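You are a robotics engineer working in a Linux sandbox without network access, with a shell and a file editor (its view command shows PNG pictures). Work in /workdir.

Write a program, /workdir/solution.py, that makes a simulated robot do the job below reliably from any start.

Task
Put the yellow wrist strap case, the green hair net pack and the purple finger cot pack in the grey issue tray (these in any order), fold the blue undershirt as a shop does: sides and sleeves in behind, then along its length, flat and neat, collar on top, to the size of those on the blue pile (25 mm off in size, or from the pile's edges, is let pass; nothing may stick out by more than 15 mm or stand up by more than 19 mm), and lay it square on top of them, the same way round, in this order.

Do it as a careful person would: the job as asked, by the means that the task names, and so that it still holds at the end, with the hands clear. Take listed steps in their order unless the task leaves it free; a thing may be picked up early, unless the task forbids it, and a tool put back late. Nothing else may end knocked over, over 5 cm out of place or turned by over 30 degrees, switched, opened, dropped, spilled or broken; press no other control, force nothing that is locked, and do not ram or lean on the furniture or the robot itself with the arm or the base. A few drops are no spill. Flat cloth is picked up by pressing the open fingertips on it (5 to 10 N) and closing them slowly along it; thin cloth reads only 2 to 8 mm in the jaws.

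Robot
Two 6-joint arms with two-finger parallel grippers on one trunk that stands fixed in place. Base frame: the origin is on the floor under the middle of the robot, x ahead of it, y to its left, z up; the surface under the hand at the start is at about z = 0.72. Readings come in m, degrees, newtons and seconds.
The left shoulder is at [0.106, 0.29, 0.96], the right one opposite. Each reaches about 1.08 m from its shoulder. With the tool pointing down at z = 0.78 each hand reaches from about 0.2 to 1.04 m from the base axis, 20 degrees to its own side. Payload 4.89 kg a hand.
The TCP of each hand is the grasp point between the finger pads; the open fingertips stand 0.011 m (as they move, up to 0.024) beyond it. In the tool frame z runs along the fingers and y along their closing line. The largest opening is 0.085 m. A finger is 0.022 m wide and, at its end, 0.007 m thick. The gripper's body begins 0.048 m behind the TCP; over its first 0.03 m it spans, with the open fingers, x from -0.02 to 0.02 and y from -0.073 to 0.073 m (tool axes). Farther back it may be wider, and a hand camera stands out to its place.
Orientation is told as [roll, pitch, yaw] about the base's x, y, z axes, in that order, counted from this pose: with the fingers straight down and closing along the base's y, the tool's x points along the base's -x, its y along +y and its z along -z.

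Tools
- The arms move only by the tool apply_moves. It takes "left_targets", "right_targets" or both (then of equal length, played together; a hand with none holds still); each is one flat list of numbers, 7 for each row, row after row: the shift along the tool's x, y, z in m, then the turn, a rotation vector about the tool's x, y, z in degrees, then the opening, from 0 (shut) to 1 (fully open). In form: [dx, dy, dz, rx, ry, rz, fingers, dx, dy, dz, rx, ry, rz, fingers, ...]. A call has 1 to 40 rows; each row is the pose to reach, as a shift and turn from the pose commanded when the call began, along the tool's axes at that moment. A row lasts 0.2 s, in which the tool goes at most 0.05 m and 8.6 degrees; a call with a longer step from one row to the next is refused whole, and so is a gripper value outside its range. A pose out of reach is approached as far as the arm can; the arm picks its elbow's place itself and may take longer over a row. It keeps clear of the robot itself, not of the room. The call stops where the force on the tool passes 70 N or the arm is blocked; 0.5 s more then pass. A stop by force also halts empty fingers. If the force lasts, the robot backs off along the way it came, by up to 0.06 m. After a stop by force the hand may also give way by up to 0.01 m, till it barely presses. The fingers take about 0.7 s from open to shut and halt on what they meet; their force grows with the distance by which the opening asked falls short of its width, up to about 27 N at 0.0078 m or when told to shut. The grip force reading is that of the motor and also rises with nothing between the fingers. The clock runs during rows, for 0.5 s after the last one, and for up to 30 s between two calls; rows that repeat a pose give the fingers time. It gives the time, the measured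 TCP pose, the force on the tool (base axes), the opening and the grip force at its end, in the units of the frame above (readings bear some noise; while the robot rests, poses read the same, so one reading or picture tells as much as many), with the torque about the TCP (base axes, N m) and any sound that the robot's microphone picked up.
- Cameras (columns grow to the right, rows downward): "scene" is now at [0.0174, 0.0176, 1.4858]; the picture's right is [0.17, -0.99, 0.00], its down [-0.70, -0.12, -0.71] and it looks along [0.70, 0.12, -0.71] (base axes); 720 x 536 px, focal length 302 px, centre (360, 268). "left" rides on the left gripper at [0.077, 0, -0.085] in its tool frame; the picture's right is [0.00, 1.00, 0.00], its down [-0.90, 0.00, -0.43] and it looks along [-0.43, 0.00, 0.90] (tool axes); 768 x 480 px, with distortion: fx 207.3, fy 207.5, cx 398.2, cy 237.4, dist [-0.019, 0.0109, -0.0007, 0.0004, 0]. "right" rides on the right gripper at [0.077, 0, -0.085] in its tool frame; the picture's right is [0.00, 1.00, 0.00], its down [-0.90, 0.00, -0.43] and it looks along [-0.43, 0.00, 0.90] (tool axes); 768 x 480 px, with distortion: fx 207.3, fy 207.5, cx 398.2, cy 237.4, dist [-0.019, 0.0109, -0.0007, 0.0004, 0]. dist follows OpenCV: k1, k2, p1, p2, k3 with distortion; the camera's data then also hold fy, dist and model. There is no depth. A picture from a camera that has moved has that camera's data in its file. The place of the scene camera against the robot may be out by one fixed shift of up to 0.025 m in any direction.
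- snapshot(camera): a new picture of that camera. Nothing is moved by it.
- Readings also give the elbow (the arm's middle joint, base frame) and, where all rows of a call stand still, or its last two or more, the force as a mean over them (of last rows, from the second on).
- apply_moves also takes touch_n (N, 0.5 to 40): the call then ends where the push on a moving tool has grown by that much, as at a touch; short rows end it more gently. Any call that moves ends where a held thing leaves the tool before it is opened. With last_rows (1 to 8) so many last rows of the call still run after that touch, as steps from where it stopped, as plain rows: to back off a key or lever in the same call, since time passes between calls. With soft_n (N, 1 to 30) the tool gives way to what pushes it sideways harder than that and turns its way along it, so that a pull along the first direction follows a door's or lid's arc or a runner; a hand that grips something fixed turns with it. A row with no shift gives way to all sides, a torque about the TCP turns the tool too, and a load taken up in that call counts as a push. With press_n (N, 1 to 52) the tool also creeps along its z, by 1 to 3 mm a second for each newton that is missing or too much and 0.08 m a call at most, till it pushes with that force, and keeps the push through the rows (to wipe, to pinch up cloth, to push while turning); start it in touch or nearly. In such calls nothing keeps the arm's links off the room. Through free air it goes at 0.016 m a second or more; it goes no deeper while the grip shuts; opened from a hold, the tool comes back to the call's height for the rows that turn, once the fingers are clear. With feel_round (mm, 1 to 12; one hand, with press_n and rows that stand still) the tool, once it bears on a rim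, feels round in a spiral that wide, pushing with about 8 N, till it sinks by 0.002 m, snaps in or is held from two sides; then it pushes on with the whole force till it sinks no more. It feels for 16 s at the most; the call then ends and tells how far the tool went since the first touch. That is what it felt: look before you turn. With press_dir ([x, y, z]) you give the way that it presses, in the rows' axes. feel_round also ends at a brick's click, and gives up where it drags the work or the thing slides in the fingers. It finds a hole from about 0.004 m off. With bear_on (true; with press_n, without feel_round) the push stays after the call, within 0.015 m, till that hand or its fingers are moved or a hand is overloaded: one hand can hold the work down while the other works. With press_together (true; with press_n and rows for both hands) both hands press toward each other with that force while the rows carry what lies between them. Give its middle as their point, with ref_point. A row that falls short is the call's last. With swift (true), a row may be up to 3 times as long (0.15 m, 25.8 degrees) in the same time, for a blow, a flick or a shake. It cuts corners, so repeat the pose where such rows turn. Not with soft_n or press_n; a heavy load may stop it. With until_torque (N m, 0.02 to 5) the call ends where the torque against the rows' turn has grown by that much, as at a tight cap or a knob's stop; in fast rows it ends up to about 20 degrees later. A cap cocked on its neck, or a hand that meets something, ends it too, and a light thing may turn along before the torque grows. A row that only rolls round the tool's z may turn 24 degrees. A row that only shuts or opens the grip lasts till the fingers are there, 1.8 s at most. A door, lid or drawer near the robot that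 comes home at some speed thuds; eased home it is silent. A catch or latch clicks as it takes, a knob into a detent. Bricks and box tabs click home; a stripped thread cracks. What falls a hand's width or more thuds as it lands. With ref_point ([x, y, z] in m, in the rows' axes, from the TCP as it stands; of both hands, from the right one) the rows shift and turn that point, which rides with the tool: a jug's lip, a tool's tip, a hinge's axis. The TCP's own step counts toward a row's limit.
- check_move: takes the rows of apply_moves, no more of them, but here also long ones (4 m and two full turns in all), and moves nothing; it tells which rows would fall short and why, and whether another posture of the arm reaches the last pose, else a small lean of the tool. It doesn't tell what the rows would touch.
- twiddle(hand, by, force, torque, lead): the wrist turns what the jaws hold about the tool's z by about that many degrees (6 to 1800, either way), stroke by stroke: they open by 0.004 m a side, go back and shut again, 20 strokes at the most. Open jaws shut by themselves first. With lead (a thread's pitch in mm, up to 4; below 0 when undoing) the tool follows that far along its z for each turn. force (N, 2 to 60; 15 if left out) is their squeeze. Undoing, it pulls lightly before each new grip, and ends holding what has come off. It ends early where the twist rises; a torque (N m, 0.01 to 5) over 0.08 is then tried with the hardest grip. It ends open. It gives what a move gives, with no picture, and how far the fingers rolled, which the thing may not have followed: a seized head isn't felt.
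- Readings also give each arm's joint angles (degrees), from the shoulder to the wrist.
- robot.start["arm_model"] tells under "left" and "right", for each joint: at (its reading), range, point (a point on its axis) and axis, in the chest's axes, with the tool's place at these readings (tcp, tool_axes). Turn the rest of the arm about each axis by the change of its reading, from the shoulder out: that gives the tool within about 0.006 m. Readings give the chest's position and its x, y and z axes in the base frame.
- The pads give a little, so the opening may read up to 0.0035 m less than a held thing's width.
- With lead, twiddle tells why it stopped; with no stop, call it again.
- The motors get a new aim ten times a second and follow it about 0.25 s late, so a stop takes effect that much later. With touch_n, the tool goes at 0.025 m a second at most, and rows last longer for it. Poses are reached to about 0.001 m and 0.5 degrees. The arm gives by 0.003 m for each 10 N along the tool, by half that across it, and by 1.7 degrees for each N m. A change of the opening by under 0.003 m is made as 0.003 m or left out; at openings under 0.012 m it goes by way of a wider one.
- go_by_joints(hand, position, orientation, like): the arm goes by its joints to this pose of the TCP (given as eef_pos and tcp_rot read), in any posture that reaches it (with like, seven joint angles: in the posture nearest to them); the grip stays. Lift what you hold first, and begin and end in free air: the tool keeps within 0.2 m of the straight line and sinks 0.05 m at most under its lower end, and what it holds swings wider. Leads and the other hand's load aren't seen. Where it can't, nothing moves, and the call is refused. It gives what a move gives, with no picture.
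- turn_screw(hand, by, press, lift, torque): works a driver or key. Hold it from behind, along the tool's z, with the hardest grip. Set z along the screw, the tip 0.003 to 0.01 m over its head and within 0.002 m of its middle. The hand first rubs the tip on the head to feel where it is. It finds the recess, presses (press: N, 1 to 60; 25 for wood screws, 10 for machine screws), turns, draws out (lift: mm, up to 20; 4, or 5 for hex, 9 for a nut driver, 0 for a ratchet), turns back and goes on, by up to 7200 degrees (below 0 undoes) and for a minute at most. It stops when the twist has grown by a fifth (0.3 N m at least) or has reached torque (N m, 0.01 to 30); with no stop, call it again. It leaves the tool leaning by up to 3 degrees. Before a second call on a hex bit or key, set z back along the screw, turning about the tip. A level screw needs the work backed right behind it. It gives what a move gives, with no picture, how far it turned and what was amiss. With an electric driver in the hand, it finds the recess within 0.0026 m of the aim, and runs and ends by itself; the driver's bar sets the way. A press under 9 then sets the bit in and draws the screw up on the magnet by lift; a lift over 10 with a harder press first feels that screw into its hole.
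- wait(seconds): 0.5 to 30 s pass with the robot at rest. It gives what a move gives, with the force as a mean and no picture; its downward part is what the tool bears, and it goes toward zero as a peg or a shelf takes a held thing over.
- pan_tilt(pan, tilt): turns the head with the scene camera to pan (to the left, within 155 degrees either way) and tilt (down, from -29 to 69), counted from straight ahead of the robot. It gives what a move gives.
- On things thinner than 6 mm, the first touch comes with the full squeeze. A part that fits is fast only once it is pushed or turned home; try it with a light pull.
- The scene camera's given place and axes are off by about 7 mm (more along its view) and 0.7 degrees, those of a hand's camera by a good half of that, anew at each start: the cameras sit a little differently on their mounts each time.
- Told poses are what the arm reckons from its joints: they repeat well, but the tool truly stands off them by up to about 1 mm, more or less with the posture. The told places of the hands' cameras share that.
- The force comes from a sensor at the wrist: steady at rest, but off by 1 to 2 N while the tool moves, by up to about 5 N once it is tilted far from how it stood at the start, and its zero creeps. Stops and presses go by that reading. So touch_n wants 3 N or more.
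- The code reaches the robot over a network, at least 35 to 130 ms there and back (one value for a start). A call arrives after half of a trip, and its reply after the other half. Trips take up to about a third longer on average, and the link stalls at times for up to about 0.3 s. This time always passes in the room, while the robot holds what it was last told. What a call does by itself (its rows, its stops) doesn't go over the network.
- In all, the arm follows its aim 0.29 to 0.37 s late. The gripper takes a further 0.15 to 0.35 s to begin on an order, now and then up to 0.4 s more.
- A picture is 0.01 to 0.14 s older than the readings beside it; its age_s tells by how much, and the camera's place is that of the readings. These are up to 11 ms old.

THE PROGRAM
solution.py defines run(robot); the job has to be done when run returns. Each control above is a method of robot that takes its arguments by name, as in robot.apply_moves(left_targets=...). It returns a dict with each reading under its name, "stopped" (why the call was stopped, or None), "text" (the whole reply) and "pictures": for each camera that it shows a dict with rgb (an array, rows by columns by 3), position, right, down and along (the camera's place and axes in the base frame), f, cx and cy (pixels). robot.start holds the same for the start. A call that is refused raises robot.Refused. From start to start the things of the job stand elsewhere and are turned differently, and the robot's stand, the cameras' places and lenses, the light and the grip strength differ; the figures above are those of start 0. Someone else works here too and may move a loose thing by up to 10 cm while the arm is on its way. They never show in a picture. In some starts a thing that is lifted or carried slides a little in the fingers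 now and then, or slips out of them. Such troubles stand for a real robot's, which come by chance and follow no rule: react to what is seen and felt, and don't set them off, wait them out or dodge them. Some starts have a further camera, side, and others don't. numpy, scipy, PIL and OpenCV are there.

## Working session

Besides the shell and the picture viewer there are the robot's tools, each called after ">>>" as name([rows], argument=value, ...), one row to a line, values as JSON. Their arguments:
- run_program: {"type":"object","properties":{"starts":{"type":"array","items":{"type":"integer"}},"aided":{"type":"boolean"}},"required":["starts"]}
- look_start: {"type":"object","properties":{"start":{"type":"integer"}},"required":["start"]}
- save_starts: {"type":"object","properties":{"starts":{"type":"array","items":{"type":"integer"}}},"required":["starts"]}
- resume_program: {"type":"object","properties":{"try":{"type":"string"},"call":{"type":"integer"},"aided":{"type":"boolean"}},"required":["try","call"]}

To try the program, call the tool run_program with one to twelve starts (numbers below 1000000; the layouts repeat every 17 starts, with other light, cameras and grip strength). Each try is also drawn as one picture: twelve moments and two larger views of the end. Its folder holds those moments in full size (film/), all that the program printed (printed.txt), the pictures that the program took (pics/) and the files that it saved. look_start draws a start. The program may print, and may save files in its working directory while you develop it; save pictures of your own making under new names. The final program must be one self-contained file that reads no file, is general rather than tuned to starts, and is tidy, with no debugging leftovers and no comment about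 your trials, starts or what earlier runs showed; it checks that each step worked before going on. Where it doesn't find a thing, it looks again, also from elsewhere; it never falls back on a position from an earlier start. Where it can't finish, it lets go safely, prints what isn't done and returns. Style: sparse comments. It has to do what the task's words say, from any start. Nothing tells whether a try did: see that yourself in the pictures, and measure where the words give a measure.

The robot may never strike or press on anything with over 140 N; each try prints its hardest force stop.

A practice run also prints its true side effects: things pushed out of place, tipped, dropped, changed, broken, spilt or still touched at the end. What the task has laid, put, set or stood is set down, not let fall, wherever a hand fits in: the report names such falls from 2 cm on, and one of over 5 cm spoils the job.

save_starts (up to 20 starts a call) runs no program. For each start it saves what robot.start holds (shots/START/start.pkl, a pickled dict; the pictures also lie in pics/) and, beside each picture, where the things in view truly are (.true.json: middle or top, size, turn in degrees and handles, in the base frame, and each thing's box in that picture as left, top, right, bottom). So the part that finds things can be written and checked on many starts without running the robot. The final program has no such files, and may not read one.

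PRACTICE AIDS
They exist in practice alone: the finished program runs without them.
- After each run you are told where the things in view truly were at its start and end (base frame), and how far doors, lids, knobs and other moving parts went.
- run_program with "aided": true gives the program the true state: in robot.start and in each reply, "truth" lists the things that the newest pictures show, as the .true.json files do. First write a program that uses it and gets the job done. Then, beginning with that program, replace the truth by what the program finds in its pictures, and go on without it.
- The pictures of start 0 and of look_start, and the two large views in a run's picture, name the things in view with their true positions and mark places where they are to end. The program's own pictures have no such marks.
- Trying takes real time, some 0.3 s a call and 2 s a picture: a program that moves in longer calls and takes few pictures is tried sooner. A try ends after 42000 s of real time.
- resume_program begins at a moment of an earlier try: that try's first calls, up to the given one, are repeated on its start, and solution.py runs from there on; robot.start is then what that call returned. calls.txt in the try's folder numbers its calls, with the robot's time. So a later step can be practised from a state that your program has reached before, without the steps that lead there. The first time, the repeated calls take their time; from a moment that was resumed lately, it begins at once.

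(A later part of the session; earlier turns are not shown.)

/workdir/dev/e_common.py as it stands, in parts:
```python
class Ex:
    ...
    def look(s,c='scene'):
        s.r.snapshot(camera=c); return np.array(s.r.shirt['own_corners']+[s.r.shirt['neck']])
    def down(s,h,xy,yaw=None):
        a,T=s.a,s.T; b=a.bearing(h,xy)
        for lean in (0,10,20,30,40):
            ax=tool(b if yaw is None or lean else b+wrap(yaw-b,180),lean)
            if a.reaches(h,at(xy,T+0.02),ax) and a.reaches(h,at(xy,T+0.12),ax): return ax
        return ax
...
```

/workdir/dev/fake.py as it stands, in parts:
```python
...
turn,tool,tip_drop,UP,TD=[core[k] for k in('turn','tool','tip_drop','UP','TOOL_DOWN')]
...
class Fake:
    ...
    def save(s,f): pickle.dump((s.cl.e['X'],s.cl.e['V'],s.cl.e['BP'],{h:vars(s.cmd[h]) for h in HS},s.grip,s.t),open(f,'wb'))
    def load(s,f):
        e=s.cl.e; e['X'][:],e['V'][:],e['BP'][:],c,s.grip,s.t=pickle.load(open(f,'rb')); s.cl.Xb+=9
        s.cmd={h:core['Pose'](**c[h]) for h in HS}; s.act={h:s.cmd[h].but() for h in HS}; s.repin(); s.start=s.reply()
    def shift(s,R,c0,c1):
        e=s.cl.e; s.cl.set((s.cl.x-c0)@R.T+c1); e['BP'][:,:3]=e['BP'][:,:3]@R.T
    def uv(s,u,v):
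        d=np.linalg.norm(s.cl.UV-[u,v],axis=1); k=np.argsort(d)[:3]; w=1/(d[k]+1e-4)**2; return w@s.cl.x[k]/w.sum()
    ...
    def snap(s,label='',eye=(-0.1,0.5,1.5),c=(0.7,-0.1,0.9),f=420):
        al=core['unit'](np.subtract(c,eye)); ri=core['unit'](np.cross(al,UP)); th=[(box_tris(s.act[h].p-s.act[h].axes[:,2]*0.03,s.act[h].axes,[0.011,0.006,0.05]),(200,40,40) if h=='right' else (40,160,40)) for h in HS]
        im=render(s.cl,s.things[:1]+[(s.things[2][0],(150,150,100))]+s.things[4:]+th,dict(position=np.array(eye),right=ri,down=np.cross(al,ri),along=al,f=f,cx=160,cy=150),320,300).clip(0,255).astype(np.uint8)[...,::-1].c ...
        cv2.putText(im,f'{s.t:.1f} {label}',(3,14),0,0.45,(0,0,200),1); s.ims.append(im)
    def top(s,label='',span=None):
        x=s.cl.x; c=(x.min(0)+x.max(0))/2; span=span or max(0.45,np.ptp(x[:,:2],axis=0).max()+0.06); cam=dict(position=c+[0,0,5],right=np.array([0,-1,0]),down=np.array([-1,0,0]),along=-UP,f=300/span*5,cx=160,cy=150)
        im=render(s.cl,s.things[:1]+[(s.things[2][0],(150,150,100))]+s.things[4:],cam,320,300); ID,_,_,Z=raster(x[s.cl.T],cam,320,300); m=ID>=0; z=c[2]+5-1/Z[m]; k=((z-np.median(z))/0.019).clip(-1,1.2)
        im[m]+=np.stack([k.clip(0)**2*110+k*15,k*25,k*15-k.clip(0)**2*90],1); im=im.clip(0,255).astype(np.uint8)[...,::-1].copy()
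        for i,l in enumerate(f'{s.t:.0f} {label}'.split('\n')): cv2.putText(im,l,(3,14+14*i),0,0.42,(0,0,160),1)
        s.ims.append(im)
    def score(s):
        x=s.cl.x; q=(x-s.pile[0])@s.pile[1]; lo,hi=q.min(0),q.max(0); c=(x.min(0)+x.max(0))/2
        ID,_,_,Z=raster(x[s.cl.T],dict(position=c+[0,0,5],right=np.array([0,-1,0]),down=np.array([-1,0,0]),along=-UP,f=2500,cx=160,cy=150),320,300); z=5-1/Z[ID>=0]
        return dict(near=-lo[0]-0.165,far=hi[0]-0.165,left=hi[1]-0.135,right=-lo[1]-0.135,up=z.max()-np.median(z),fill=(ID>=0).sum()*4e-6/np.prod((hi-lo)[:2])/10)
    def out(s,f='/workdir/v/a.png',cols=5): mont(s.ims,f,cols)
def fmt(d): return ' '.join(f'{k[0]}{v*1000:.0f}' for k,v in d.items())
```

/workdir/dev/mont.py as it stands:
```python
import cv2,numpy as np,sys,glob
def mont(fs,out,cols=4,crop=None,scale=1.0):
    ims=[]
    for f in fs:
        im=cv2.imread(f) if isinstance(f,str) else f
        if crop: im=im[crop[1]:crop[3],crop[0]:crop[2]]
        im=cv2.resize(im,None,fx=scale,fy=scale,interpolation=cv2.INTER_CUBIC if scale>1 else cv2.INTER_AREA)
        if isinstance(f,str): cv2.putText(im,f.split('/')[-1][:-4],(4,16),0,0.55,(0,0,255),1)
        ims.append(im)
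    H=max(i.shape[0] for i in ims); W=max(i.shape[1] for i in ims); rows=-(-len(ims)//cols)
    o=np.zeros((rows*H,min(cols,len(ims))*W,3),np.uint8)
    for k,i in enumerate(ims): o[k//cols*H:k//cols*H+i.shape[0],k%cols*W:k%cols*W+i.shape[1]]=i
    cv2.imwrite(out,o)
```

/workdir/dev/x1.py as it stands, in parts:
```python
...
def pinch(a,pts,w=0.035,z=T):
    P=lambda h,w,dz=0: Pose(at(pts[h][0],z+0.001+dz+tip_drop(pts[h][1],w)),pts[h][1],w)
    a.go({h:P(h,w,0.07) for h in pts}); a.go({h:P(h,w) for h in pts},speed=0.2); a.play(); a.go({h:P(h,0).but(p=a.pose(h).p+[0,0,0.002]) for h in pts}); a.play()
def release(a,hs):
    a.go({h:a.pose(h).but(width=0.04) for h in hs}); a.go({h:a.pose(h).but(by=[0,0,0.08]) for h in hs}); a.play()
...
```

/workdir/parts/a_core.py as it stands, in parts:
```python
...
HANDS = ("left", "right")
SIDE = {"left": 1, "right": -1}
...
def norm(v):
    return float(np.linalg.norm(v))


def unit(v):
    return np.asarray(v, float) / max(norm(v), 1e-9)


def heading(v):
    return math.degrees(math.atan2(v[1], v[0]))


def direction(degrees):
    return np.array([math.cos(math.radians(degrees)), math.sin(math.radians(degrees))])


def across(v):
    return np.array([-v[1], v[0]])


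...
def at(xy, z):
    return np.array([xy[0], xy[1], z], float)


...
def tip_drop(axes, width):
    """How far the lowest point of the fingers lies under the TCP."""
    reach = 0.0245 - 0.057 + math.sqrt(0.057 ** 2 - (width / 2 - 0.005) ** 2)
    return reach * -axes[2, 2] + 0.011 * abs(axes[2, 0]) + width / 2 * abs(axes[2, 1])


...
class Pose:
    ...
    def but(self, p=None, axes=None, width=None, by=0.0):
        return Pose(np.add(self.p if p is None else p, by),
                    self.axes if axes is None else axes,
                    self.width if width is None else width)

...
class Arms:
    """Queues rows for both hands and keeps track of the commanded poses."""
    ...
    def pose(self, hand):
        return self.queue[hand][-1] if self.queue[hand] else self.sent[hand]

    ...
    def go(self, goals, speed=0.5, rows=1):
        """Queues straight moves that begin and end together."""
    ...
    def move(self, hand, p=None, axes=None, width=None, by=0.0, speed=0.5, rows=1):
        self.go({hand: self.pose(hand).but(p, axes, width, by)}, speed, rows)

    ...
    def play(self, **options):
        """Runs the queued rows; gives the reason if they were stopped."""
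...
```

View /workdir/v/a.png

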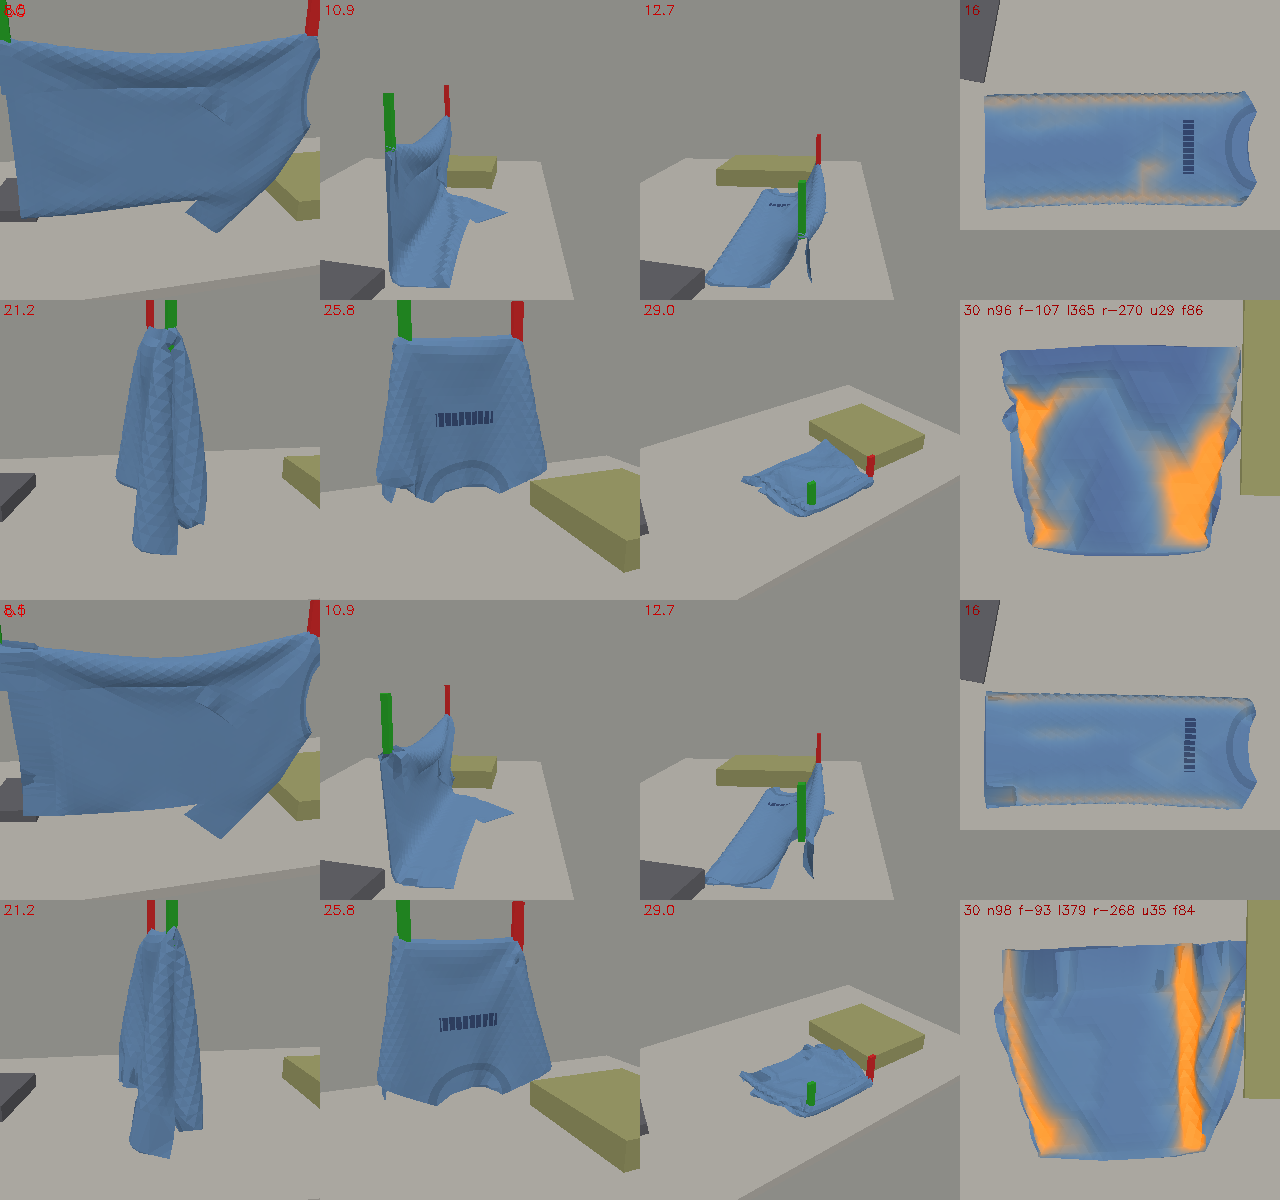

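```bash
cd /workdir/dev && cat > x3.py <<'EOF'
from x1 import *
KW=[dict(hyst=0.2,mu=0.4),dict(hyst=0.2,sp=0.015,bend=0.014,mu=0.7,mu_t=0.4)]
k=int(sys.argv[1]); f=Fake(1,**KW[k]); f.note=lambda t:None
for var in range(2):
    f.load(f'/tmp/strip{k}.pkl'); a=Arms(f); f.cl.box(2,[2,2,0],I3,[.1,.1,.1],0); f.things=f.things[:4]
    sg=1 if f.uv(0.1,0.5)[0]<f.uv(-0.1,0.5)[0] else -1
    pl,pr=f.uv(sg*0.115,0.04),f.uv(-sg*0.115,0.04)
    pinch(a,{'left':(pl,tool(0)),'right':(pr,tool(0))},w=0.045); c=(pl+pr)/2; w=norm(pl-pr)/2+0.002
    H=lambda d,z,an=0: {h:Pose(at(c[:2]+d-direction(an)*w*SIDE[h],T+0.024+z),tool(an),0) for h in HANDS}
    sn=lambda: f.snap(eye=(0.0,-0.35,1.2),c=(0.7,0.1,1.0),f=330)
    if var==0:
        a.go(H([0,0.15],0.2),speed=0.24); a.go(H([0,0.2],0.5),speed=0.24); a.play(); sn()
        a.go(H([0,0.33],0.575),speed=0.4); a.go(H([0,0.45],0.5),speed=0.4); a.go(H([0,0.62],0.27),speed=0.3); a.play(); sn()
        a.go(H([0,0.45],0.12),speed=0.24); a.play(); sn(); a.go(H([0,0.32],0.025),speed=0.24); a.play()
    else:
        for j in range(1,11): a.go(H([0.015*j,0.2*min(1,j/6)],0.053*j,9*j),speed=0.3)
        a.play(); sn(); a.go(H([0.2,0.2],0.585,90),speed=0.4); a.go(H([0.1,0.2],0.5,90),speed=0.4); a.go(H([-0.13,0.2],0.27,90),speed=0.3); a.play(); sn()
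        a.go(H([0.04,0.2],0.12,90),speed=0.24); a.play(); sn(); a.go(H([0.17,0.2],0.025,90),speed=0.24); a.play()
    release(a,HANDS); f.top(fmt(f.score())); f.save(f'/tmp/packet{k}{var}.pkl')
f.out(f'/tmp/o{k}.png',4)
EOF
cat > two.sh <<'EOF'
python $1 0 $2 & python $1 1 $2; wait; python -c "
from mont import *; mont(['/tmp/o0.png','/tmp/o1.png'],'../v/a.png',1,scale=${3:-1})"
EOF
sh two.sh x3.py
```

```text
(no output)
```

View /workdir/v/a.png

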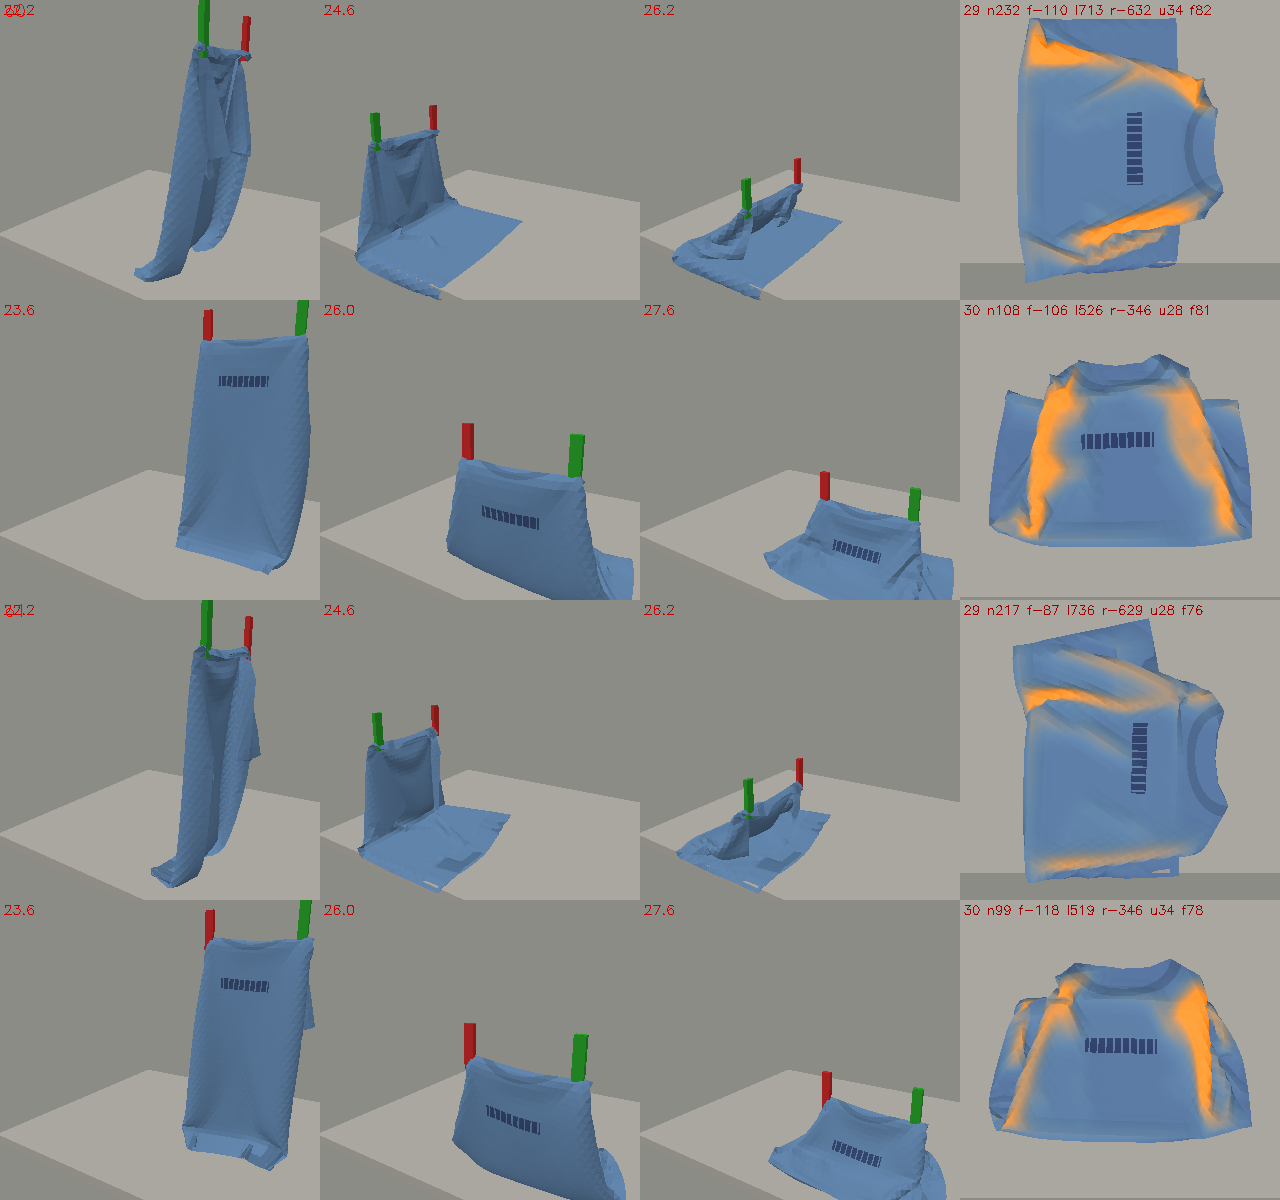

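```bash
cd /workdir/dev && cat > x3.py <<'EOF'
from x1 import *
KW=[dict(hyst=0.2,mu=0.4),dict(hyst=0.2,sp=0.015,bend=0.014,mu=0.7,mu_t=0.4)]
k=int(sys.argv[1]); f=Fake(1,**KW[k]); f.note=lambda t:None
for var,hh in enumerate((0.09,0.2)):
    f.load(f'/tmp/strip{k}.pkl'); a=Arms(f); f.cl.box(2,[2,2,0],I3,[.1,.1,.1],0); f.cl.box(1,[2,2,0],I3,[.1,.1,.1],0); f.things=f.things[:2]+[(f.things[2][0]-[0,0,1],0)]; f.shift(I3,0,np.array([0.1,-0.3,0]))
    sg=1 if f.uv(0.1,0.5)[0]<f.uv(-0.1,0.5)[0] else -1
    pl,pr=f.uv(sg*0.12,0.335),f.uv(-sg*0.12,0.335)
    pinch(a,{'left':(pl,tool(0)),'right':(pr,tool(0))},w=0.05); c=(pl+pr)/2; w=norm(pl-pr)/2+0.002
    H=lambda d,z,an=0: {h:Pose(at(c[:2]+d-direction(an)*w*SIDE[h],T+0.024+z),tool(an),0) for h in HANDS}
    sn=lambda: f.snap(eye=(0.15,-0.1,1.0),c=(0.7,-0.1,0.8),f=250)
    a.go(H([0,hh],hh),speed=0.2); a.go(H([0,0.25],hh),speed=0.2); a.go(H([0,0.58-hh*0.6],hh),speed=0.2); a.go(H([0,0.62],0.012),speed=0.2); f.t=0.01; f.film=0.95; a.play(); f.film=None; f.ims=f.ims[:4+5*var]
    release(a,HANDS); f.top(fmt(f.score())); f.save(f'/tmp/packet{k}{var}.pkl')
f.out(f'/tmp/o{k}.png',5)
EOF
sh two.sh x3.py
```

```text
(no output)
```

View /workdir/v/a.png

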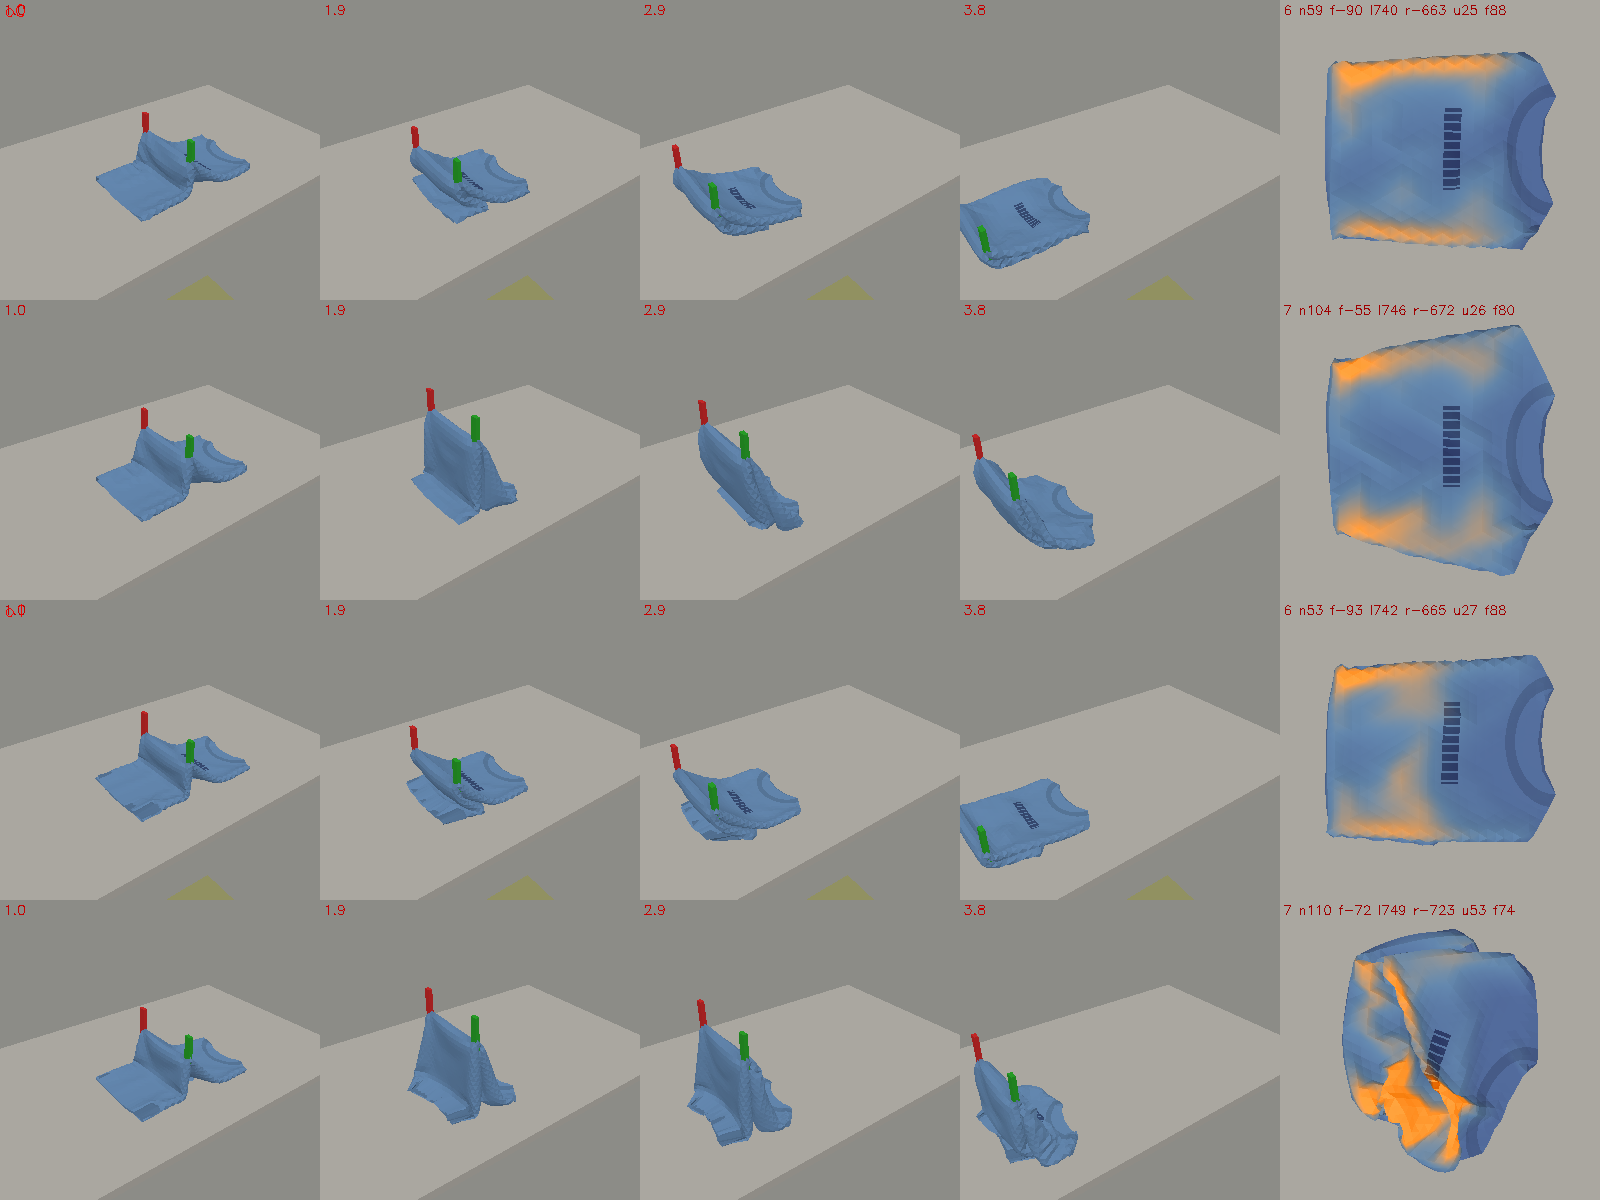

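```bash
cd /workdir/dev && cat > x4.py <<'EOF'
from x1 import *
KW=[dict(hyst=0.2,mu=0.4),dict(hyst=0.2,sp=0.015,bend=0.014,mu=0.7,mu_t=0.4)]
k=int(sys.argv[1]); f=Fake(7,**KW[k]); f.note=lambda t:None; P=f.pile[0][:2]
f.snap.__func__.__defaults__=('',(0.2,-0.65,1.1),(0.75,-0.3,0.76),380)
def put(c,an):
    f.load(f'/tmp/packet{k}0.pkl'); x=f.cl.x; m=(x.min(0)+x.max(0))/2; f.shift(turn(UP,90+an),m*[1,1,0],at(c,0)); f.t=0.01; return Arms(f)
def film(a):
    n=len(f.ims); f.t=0.01; f.film=len(a.queue['right'])*0.2/4.2; a.play(); f.film=None; f.ims=f.ims[:n+4]; release(a,['right']); f.top(fmt(f.score()))
for hh in (0.085,):
    a=put(P+[0,0.31],0); pinch(a,{'right':(P+[0,0.195],tool(0))},w=0.05)
    a.move('right',by=[0,0,hh],speed=0.15); a.move('right',by=[0,-0.25,0],speed=0.15); a.move('right',by=[0,-0.07,0.068-hh],speed=0.15); film(a)
a=put(P+[0.12,0.38],50); c=P+[0.12,0.38]+turn(UP,50)[:2,:2]@[-0.15,-0.11]; pinch(a,{'right':(c,tool(140))},w=0.05)
a.move('right',by=[0,0,0.08],speed=0.15); z=a.pose('right').p[2]
for d,an in(([0.1,-0.08],140),([0.02,-0.16],125),([-0.08,-0.16],105),([-0.155,-0.115],90)): a.move('right',at(P+d,z-0.01*(an==90)),tool(an),speed=0.15)
film(a)
f.out(f'/tmp/o{k}.png',5)
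EOF
sh two.sh x4.py
```

```text
(no output)
```

View /workdir/v/a.png

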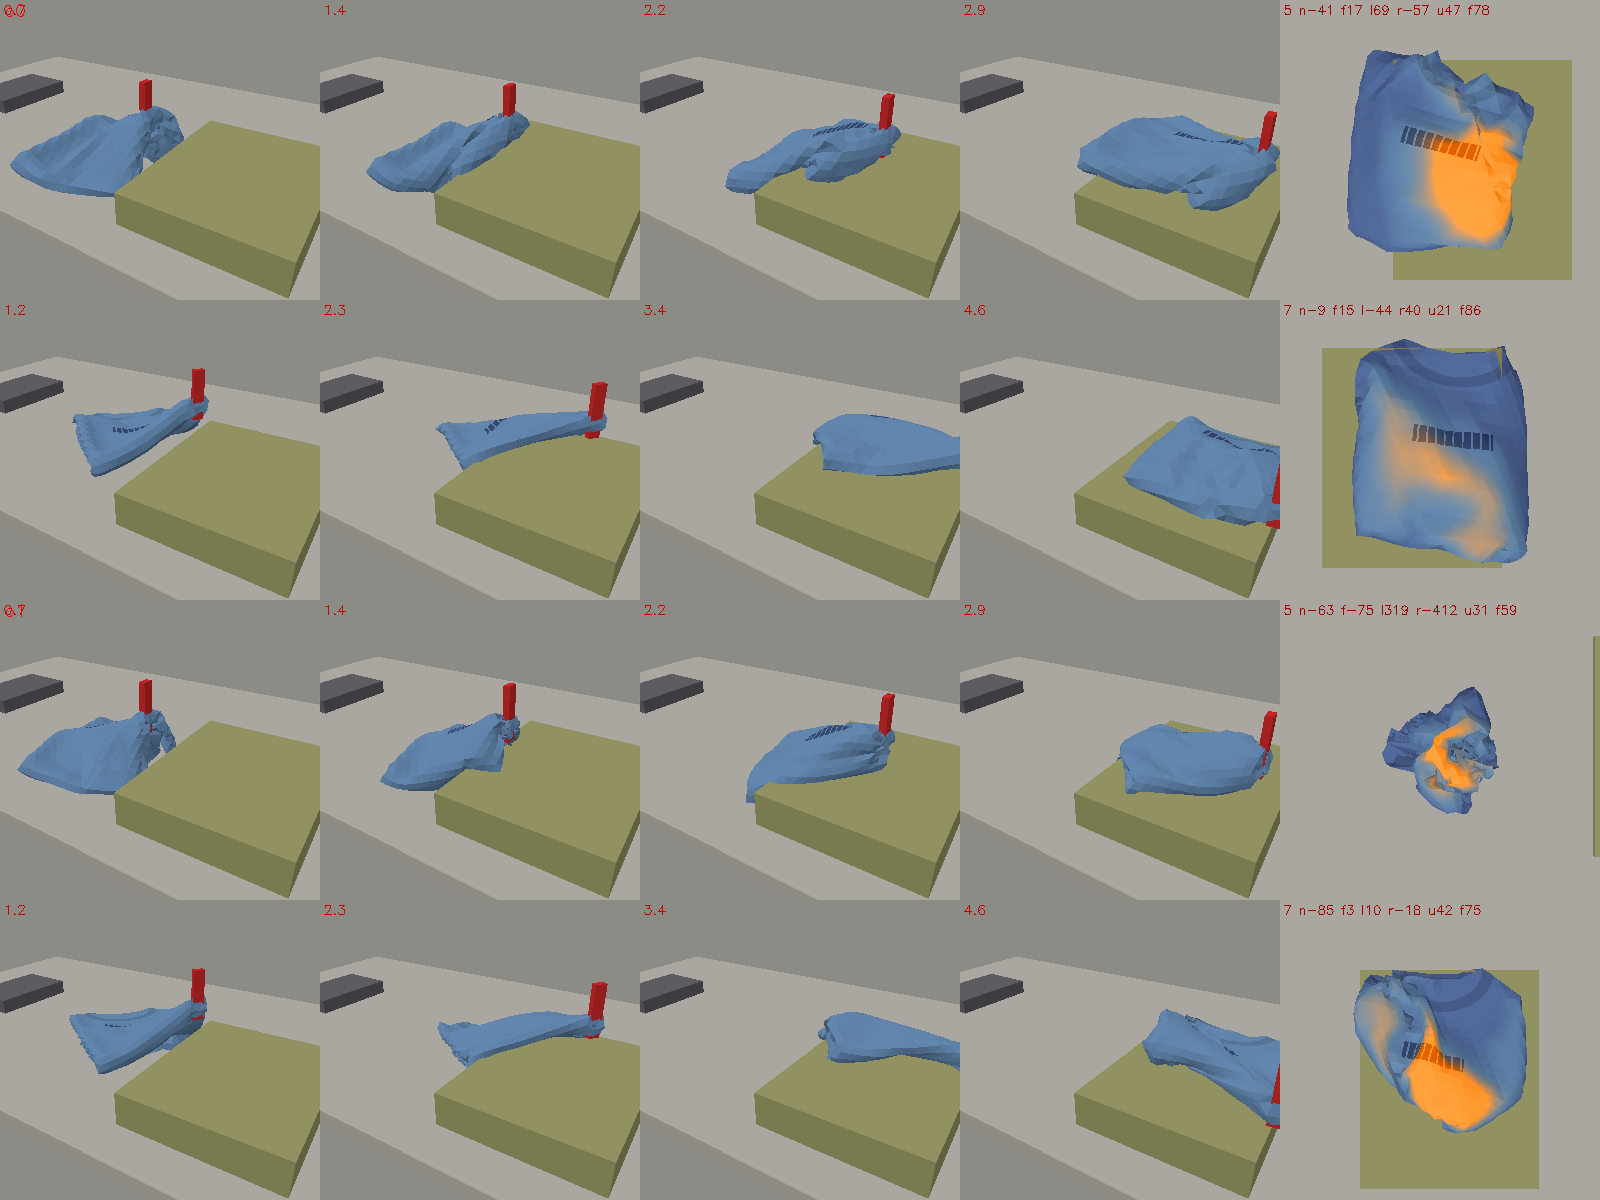

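```bash
cd /workdir && cat >> dev/e_common.py <<'EOF'
    def grab(s,pts,w=0.035,dz=0.0008,z=None):
        a=s.a; T=z or s.T
        P=lambda h,z=0: Pose(at(pts[h][0],T+dz+z+tip_drop(pts[h][1],w)),pts[h][1],w)
        a.go({h:P(h,0.06) for h in pts}); a.go({h:P(h,0.008) for h in pts},speed=0.15); a.go({h:P(h) for h in pts}); a.play()
        a.go({h:P(h,0.001).but(width=0) for h in pts}); a.play()
    def side(s,c):
        H=c[:2][c[:2,0].argmax()][:2]; S=c[2:4][c[2:4,0].argmax()][:2]
        t=unit(S-H); sg=1 if S[1]>H[1] else -1; up=direction(heading(t)+sg*14.5); out=-sg*across(up)
        return (lambda u,v: (H+out*(u-0.226)+up*(0.633-v)) if v>0.3 else S+out*(u-0.338)+up*(0.2-v)),heading(up)
    def line(s,x,z,yl,yr,lean=0,inward=0):
        R=turn([0,1,0],-lean); return {h:Pose([x,y,z],R@tool(-90*SIDE[h],inward),0) for h,y in zip(HANDS,(yl,yr))}
    def taut(s,by=0.05,n=3):
        a=s.a; d=unit(a.pose('left').p-a.pose('right').p)
        a.go({h:a.pose(h).but(by=d*by*SIDE[h]) for h in HANDS},speed=0.2); a.play(touch_n=n); w=norm(a.pose('left').p-a.pose('right').p); print('span',w); return w
    def drop(s,w=0.04):
        a=s.a; a.go({h:a.pose(h).but(width=w) for h in HANDS}); a.go({h:a.pose(h).but(by=UP*0.03-0.05*a.pose(h).axes[:,2]) for h in HANDS},speed=0.2)
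        a.go({h:Pose([0.6,0.5*SIDE[h],1.08],tool(-SIDE[h]*45,0),w) for h in HANDS}); a.play(); return s.look()
    def sideways(s,yr=-0.31):
        a=s.a; a.go({h:a.pose(h).but(by=[0,0,0.12]) for h in HANDS})
        a.go(s.line(0.9,1.36,yr+0.55,yr+0.03,65),speed=0.4); a.play(); w=s.taut()-0.01
        a.go(s.line(0.95,1.33,yr+w,yr,65),speed=0.24); a.go(s.line(0.36,0.84,yr+w,yr,0),speed=0.24); a.go(s.line(0.5,0.765,yr+w-0.005,yr+0.005),speed=0.24); a.play(); return s.drop()
EOF
cat > dev/e5.py <<'EOF'

def run(robot):
    e=Ex(robot); a=e.a; T=e.T; robot=e.r
    a.go({h:a.pose(h).but(by=[-0.12,-0.05,0.12]) for h in HANDS},speed=0.24)
    a.move('right',by=[0.1,0,0]); a.move('right',width=0.04); a.move('right',[0.6,-0.35,1.05]); a.play(); c=e.look()
    H=c[:2][c[:2,1].argmax()][:2]+[-0.012,-0.006]
    e.grab({'right':(H,e.down('right',H))})
    c=e.sideways(); P,an=e.side(c)
    e.grab({'left':(P(0.2,0.078),tool(an-180)),'right':(P(0.215,0.623),tool(an))})
    c=e.sideways()
EOF
cat > mk.sh <<'EOF'
cat parts/a_core.py parts/dbg.py dev/e_common.py dev/$1.py > solution.py
EOF
sh mk.sh e5; tail -20 runs/006_start4/calls.txt | cut -c1-100 | head -10
```

```text
22 57.8 s apply_moves
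23 60.3 s apply_moves
24 63.4 s apply_moves
25 65.2 s apply_moves
26 65.2 s snapshot
27 71.6 s apply_moves
28 71.7 s snapshot
29 76.0 s apply_moves
30 76.0 s snapshot
31 76.1 s snapshot
```

>>> resume_program(try="006_start4", call=28, aided=true)

```text
start 4: the program ran to its end; ended at 99 s after 16 calls; force stops 0; side effects: undershirt on the floor; picture: runs/007_start4/film.png
truly, at the start (base frame, m): yellow wrist strap case middle [0.678, 0.432, 0.733], turned -84.0 degrees; tray top [0.888, 0.401, 0.724], turned -123.0 degrees; green hair net pack middle [0.568, 0.374, 0.735], turned -91.0 degrees; purple finger cot pack middle [0.488, 0.367, 0.735], turned 80.0 degrees; blue undershirt middle [0.69, -0.026, 0.759], its own corners (two of the hem, then the upper outer ends) [[0.561, 0.005, 0.722], [0.642, -0.012, 0.722], [0.684, -0.096, 0.721], [0.598, 0.086, 0.721]], the middle of its top edge [0.811, -0.023, 0.722], 14% lying open
truly, at the end (base frame, m): yellow wrist strap case middle [0.678, 0.432, 0.733], turned -84.0 degrees; tray top [0.888, 0.401, 0.724], turned -123.0 degrees; green hair net pack middle [0.568, 0.374, 0.735], turned -91.0 degrees; purple finger cot pack middle [0.488, 0.367, 0.735], turned 80.0 degrees; blue undershirt middle [0.363, 0.049, 0.028], its own corners (two of the hem, then the upper outer ends) [[0.425, 0.141, 0.001], [0.408, 0.189, 0.008], [0.219, 0.165, 0.012], [0.441, 0.015, 0.009]], the middle of its top edge [0.295, -0.04, 0.018], 18% lying open
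 0.097, 0.362]], 'lies_open': 0.11, 'neck': [0.355, 0.084, 0.7]}
#3 [82s t=77.9] 10 swift=True |r [0.4126, 0.0715, 0.8667] F[7.2, -12.3, 0.2] w0.036 g0.0 
#4 [99s t=79.4] 3 swift=True |r [0.4127, 0.0718, 0.8683] F[5.7, -10.6, 3.6] w0.0228 g0.1 
#5 [116s t=80.9] 11 swift=True |l [0.3496, 0.1295, 0.9397] F[-0.5, 0.0, -1.6] w0.0032 g20.5 |r [0.4104, 0.0745, 0.8873] F[-0.8, -0.2, -1.0] w0.0 g21.1 
#6 [145s t=83.6] 2 touch_n=3 |l [0.3184, 0.1571, 0.9666] F[0.5, -0.2, -2.3] w0.0032 g21.1 |r [0.4423, 0.0466, 0.8603] F[-0.5, 0.0, -0.2] w0.0 g20.5 
span 0.19730056526043407
#7 [172s t=85.8] 37 |l [0.5467, 0.0557, 1.0991] F[0.7, 0.8, -1.6] w0.0028 g20.2 |r [0.6524, -0.1006, 1.054] F[-0.2, 0.2, -0.7] w0.0 g20.5 
#8 [207s t=88.8] 8 swift=True |l [0.6012, 0.5001, 1.0795] F[0.2, 0.0, -0.8] w0.04 g0.1 |r [0.5993, -0.4988, 1.079] F[-0.8, 0.1, -0.3] w0.04 g0.1 
#9 [209s t=None] snap scene {'corners': [[0.239, -0.056, 0.007], [0.437, -0.071, 0.013], [0.44, 0.186, 0.034], [0.225, 0.175, 0.002]], 'top_z': 0.096, 'own_corners': [[0.425, 0.141, 0.001], [0.408, 0.189, 0.008], [0.219, 0.165, 0.012], [0.441, 0.015, 0.009]], 'lies_open': 0.18, 'neck': [0.295, -0.04, 0.018]}
#10 [230s t=91.0] 11 swift=True |l [0.3514, 0.0382, 0.86] F[-0.2, 10.5, -1.5] w0.0364 g0.1 |r [0.4504, 0.0025, 0.8592] F[0.0, -10.5, 0.5] w0.0372 g0.6 
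#11 [235s t=91.7] 2 swift=True |l [0.351, 0.0379, 0.8599] F[0.8, 0.4, 0.1] w0.0293 g1.7 |r [0.4502, 0.0029, 0.8589] F[0.4, -0.4, -0.9] w0.0316 g1.8 STOP stopped in row 1 (left hand): the arm was blocked (hand on the other arm); the commanded pose is now the measu
#12 [247s t=93.2] 11 swift=True |l [0.3768, 0.0473, 0.9977] F[-0.4, 0.0, -0.5] w0.0 g21.0 |r [0.4997, -0.0285, 1.022] F[-0.6, 0.2, -0.3] w0.0 g20.4 
#13 [266s t=95.9] 2 touch_n=3 |l [0.3345, 0.0729, 0.9891] F[0.5, -0.2, -0.5] w0.0 g21.1 |r [0.5427, -0.0546, 1.0298] F[-1.2, 0.1, -0.6] w0.0 g20.7 
span 0.2464258856896552
#14 [277s t=97.4] 38 |l [0.4407, 0.0484, 1.0471] F[0.4, -0.4, 0.3] w0.0 g20.8 |r [0.6336, -0.1115, 1.0973] F[-0.9, -0.2, -1.3] w0.0 g20.5 
#15 [289s t=99.1] 8 swift=True |l [0.4377, 0.0434, 1.0726] F[0.0, -0.5, -0.8] w0.04 g0.1 |r [0.631, -0.1077, 1.1108] F[-0.1, 0.1, 0.3] w0.04 g0.1 
#16 [290s t=None] snap scene {'corners': [[0.239, -0.056, 0.007], [0.437, -0.071, 0.013], [0.44, 0.186, 0.034], [0.225, 0.175, 0.002]], 'top_z': 0.096, 'own_corners': [[0.425, 0.141, 0.001], [0.408, 0.189, 0.008], [0.219, 0.165, 0.012], [0.441, 0.015, 0.009]], 'lies_open': 0.18, 'neck': [0.295, -0.04, 0.018]}
```

```bash
cd /workdir && head -4 runs/007_start4/printed.txt | cut -c1-400; cd dev; python -c "
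from mont import *; import glob
fs=sorted(glob.glob('../runs/007_start4/film/*.png')); print(len(fs)); mont(sorted(glob.glob('../runs/007_start4/pics/*scene.png'))[:2]+fs[:2],'../v/a.png',4,scale=0.55)"
```

```text
wall 09:44:09
#1 [60s t=75.8] 10 swift=True |l [0.3501, 0.1291, 0.8803] F[0.4, -0.2, -1.0] w0.0032 g20.1 |r [0.5997, -0.347, 1.0507] F[-0.3, 0.5, -0.9] w0.0405 g0.0 
#2 [62s t=None] snap scene {'corners': [[0.34, 0.005, 0.376], [0.47, 0.171, 0.247], [0.358, 0.228, 0.203], [0.194, 0.175, 0.382]], 'top_z': 0.865, 'own_corners': [[0.358, 0.228, 0.203], [0.306, 0.055, 0.431], [0.39, 0.162, 0.678], [0.275, 0.097, 0.362]], 'lies_open': 0.11, 'neck': [0.355, 0.084, 0.7]}
#3 [82s t=77.9] 10 swift=True |r [0.4126, 0.0715, 0.8667] F[7.2, -12.3, 0.2] w0.036 g0.0 
12
```

View /workdir/v/a.png

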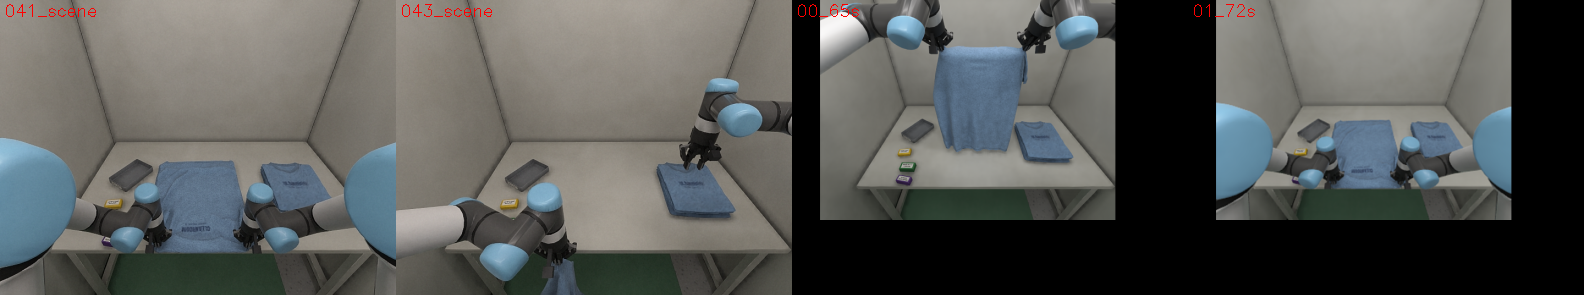

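```bash
cd /workdir && sed -i 's/s.line(0.36,0.84,yr+w,yr,0)/s.line(0.47,0.84,yr+w,yr,0)/; s/s.line(0.5,0.765,yr+w-0.005/s.line(0.56,0.765,yr+w-0.005/' dev/e_common.py && sed -i 's/        a.go({h:P(h,0.001).but(width=0) for h in pts}); a.play()/&; assert min(a.width(h) for h in pts)>0.0005/' dev/e_common.py && cat > dev/e5.py <<'EOF'

def run(robot):
    e=Ex(robot); a=e.a; T=e.T; robot=e.r
    a.go({h:a.pose(h).but(by=[0.0,-0.1,0.2]) for h in HANDS},speed=0.24); a.go({h:a.pose(h).but(by=[0.1,0,-0.1]) for h in HANDS},speed=0.24)
    a.move('right',by=[0.04,0,-0.06]); a.move('right',width=0.04); a.move('right',[0.6,-0.35,1.05]); a.play(); c=e.look()
    H=c[:2][c[:2,1].argmax()][:2]+[-0.012,-0.006]
    e.grab({'right':(H,e.down('right',H))})
    a.go({'left':a.pose('left').but(by=[0.05,0.2,0.1]),'right':a.pose('right').but(by=[-0.05,-0.15,0.1])})
    c=e.sideways(); P,an=e.side(c)
    e.grab({'left':(P(0.2,0.078),tool(an-180)),'right':(P(0.215,0.623),tool(an))})
    c=e.sideways()
EOF
sh mk.sh e5
```

```text
(no output)
```

>>> resume_program(try="006_start4", call=28, aided=true)

```text
start 4: the program ran to its end; ended at 114 s after 16 calls; force stops 0; side effects: none; picture: runs/008_start4/film.png
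truly, at the start (base frame, m): yellow wrist strap case middle [0.678, 0.432, 0.733], turned -84.0 degrees; tray top [0.888, 0.401, 0.724], turned -123.0 degrees; green hair net pack middle [0.568, 0.374, 0.735], turned -91.0 degrees; purple finger cot pack middle [0.488, 0.367, 0.735], turned 80.0 degrees; blue undershirt middle [0.69, -0.026, 0.759], its own corners (two of the hem, then the upper outer ends) [[0.561, 0.005, 0.722], [0.642, -0.012, 0.722], [0.684, -0.096, 0.721], [0.598, 0.086, 0.721]], the middle of its top edge [0.811, -0.023, 0.722], 14% lying open
truly, at the end (base frame, m): yellow wrist strap case middle [0.678, 0.432, 0.733], turned -84.0 degrees; tray top [0.888, 0.401, 0.724], turned -123.0 degrees; green hair net pack middle [0.577, 0.385, 0.735], turned -90.0 degrees; purple finger cot pack middle [0.488, 0.367, 0.735], turned 80.0 degrees; blue undershirt middle [0.768, 0.322, 0.749], its own corners (two of the hem, then the upper outer ends) [[0.793, 0.208, 0.722], [0.978, 0.328, 0.741], [0.655, 0.27, 0.736], [0.904, 0.346, 0.733]], the middle of its top edge [0.594, 0.25, 0.722], 24% lying open; folded blue undershirt middle [0.786, -0.487, 0.769], turned -92.0 degrees; folded blue undershirt middle [0.803, -0.488, 0.749], turned -91.0 degrees; folded blue undershirt middle [0.797, -0.486, 0.729], turned -93.0 degrees
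754]], 'top_z': 0.846, 'own_corners': [[0.938, -0.209, 0.722], [0.835, 0.211, 0.722], [0.517, 0.082, 0.736], [0.504, -0.309, 0.752]], 'lies_open': 0.6, 'neck': [0.616, -0.022, 0.729]}
#3 [67s t=78.6] 10 swift=True |r [0.7789, 0.0995, 0.8525] F[-0.4, -0.3, -0.1] w0.0364 g0.0 
#4 [80s t=80.1] 2 swift=True |r [0.7796, 0.1001, 0.8512] F[0.4, 0.0, -0.4] w0.0172 g0.1 
#5 [115s t=83.8] 11 swift=True |l [0.8982, 0.2403, 1.3619] F[0.7, -0.6, -1.8] w0.0028 g19.9 |r [0.9007, -0.2801, 1.3597] F[1.4, 0.1, 0.7] w0.0 g18.9 
#6 [143s t=87.4] 2 touch_n=3 |l [0.8987, 0.2892, 1.3618] F[0.8, -0.7, -1.8] w0.0028 g19.9 |r [0.9004, -0.3305, 1.3598] F[0.7, -0.3, 1.0] w0.0 g19.3 
span 0.6200000000000001
#7 [189s t=92.1] 20 |l [0.5598, 0.2956, 0.766] F[-0.2, -1.1, 0.9] w0.0024 g19.9 |r [0.5606, -0.3056, 0.7645] F[-0.5, 0.0, 0.0] w0.0 g19.2 
#8 [213s t=95.0] 7 swift=True |l [0.6002, 0.5004, 1.0816] F[-0.4, -0.1, 0.0] w0.0405 g0.0 |r [0.6009, -0.5012, 1.0796] F[-0.2, 0.1, -0.5] w0.04 g0.0 
#9 [214s t=None] snap scene {'corners': [[0.941, 0.194, 0.722], [0.993, 0.362, 0.756], [0.52, 0.345, 0.749], [0.485, 0.283, 0.729]], 'top_z': 0.828, 'own_corners': [[0.793, 0.208, 0.722], [0.978, 0.328, 0.741], [0.655, 0.27, 0.736], [0.904, 0.346, 0.733]], 'lies_open': 0.24, 'neck': [0.594, 0.25, 0.722]}
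#10 [215s t=97.8] 13 swift=True |l [0.728, 0.2946, 0.8878] F[0.3, 0.0, -0.5] w0.0377 g0.1 |r [0.8417, 0.0407, 0.8976] F[-0.8, -0.1, -0.6] w0.0368 g0.0 
#11 [216s t=99.3] 4 swift=True |l [0.7423, 0.2725, 0.8523] F[0.0, -0.1, -0.5] w0.0265 g0.1 |r [0.8426, 0.0422, 0.8958] F[-0.7, -0.1, -0.2] w0.026 g0.1 
#12 [217s t=100.8] 8 swift=True |l [0.7424, 0.2725, 0.9124] F[-0.1, -0.6, -1.1] w0.0 g21.6 |r [0.8415, 0.0418, 0.9073] F[-0.8, -0.1, -0.7] w0.0 g20.8 
#13 [219s t=103.5] 2 touch_n=3 |l [0.7223, 0.3181, 0.913] F[0.4, 0.3, -0.4] w0.0 g20.8 |r [0.861, -0.0037, 0.9059] F[-0.7, 0.5, -0.2] w0.0 g21.2 
span 0.3511360388315464
#14 [224s t=110.3] 30 |l [0.5606, 0.0256, 0.7642] F[0.2, 0.1, 0.0] w0.0 g21.1 |r [0.5595, -0.3044, 0.7641] F[-0.2, 0.0, -0.3] w0.0 g21.3 
#15 [226s t=113.6] 9 swift=True |l [0.5983, 0.4997, 1.0802] F[0.3, 0.0, -1.1] w0.04 g0.0 |r [0.6, -0.4999, 1.0797] F[-0.3, -0.3, -0.2] w0.04 g0.0 
#16 [227s t=None] snap scene {'corners': [[0.941, 0.194, 0.722], [0.993, 0.362, 0.756], [0.52, 0.345, 0.749], [0.485, 0.283, 0.729]], 'top_z': 0.828, 'own_corners': [[0.793, 0.208, 0.722], [0.978, 0.328, 0.741], [0.655, 0.27, 0.736], [0.904, 0.346, 0.733]], 'lies_open': 0.24, 'neck': [0.594, 0.25, 0.722]}
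```

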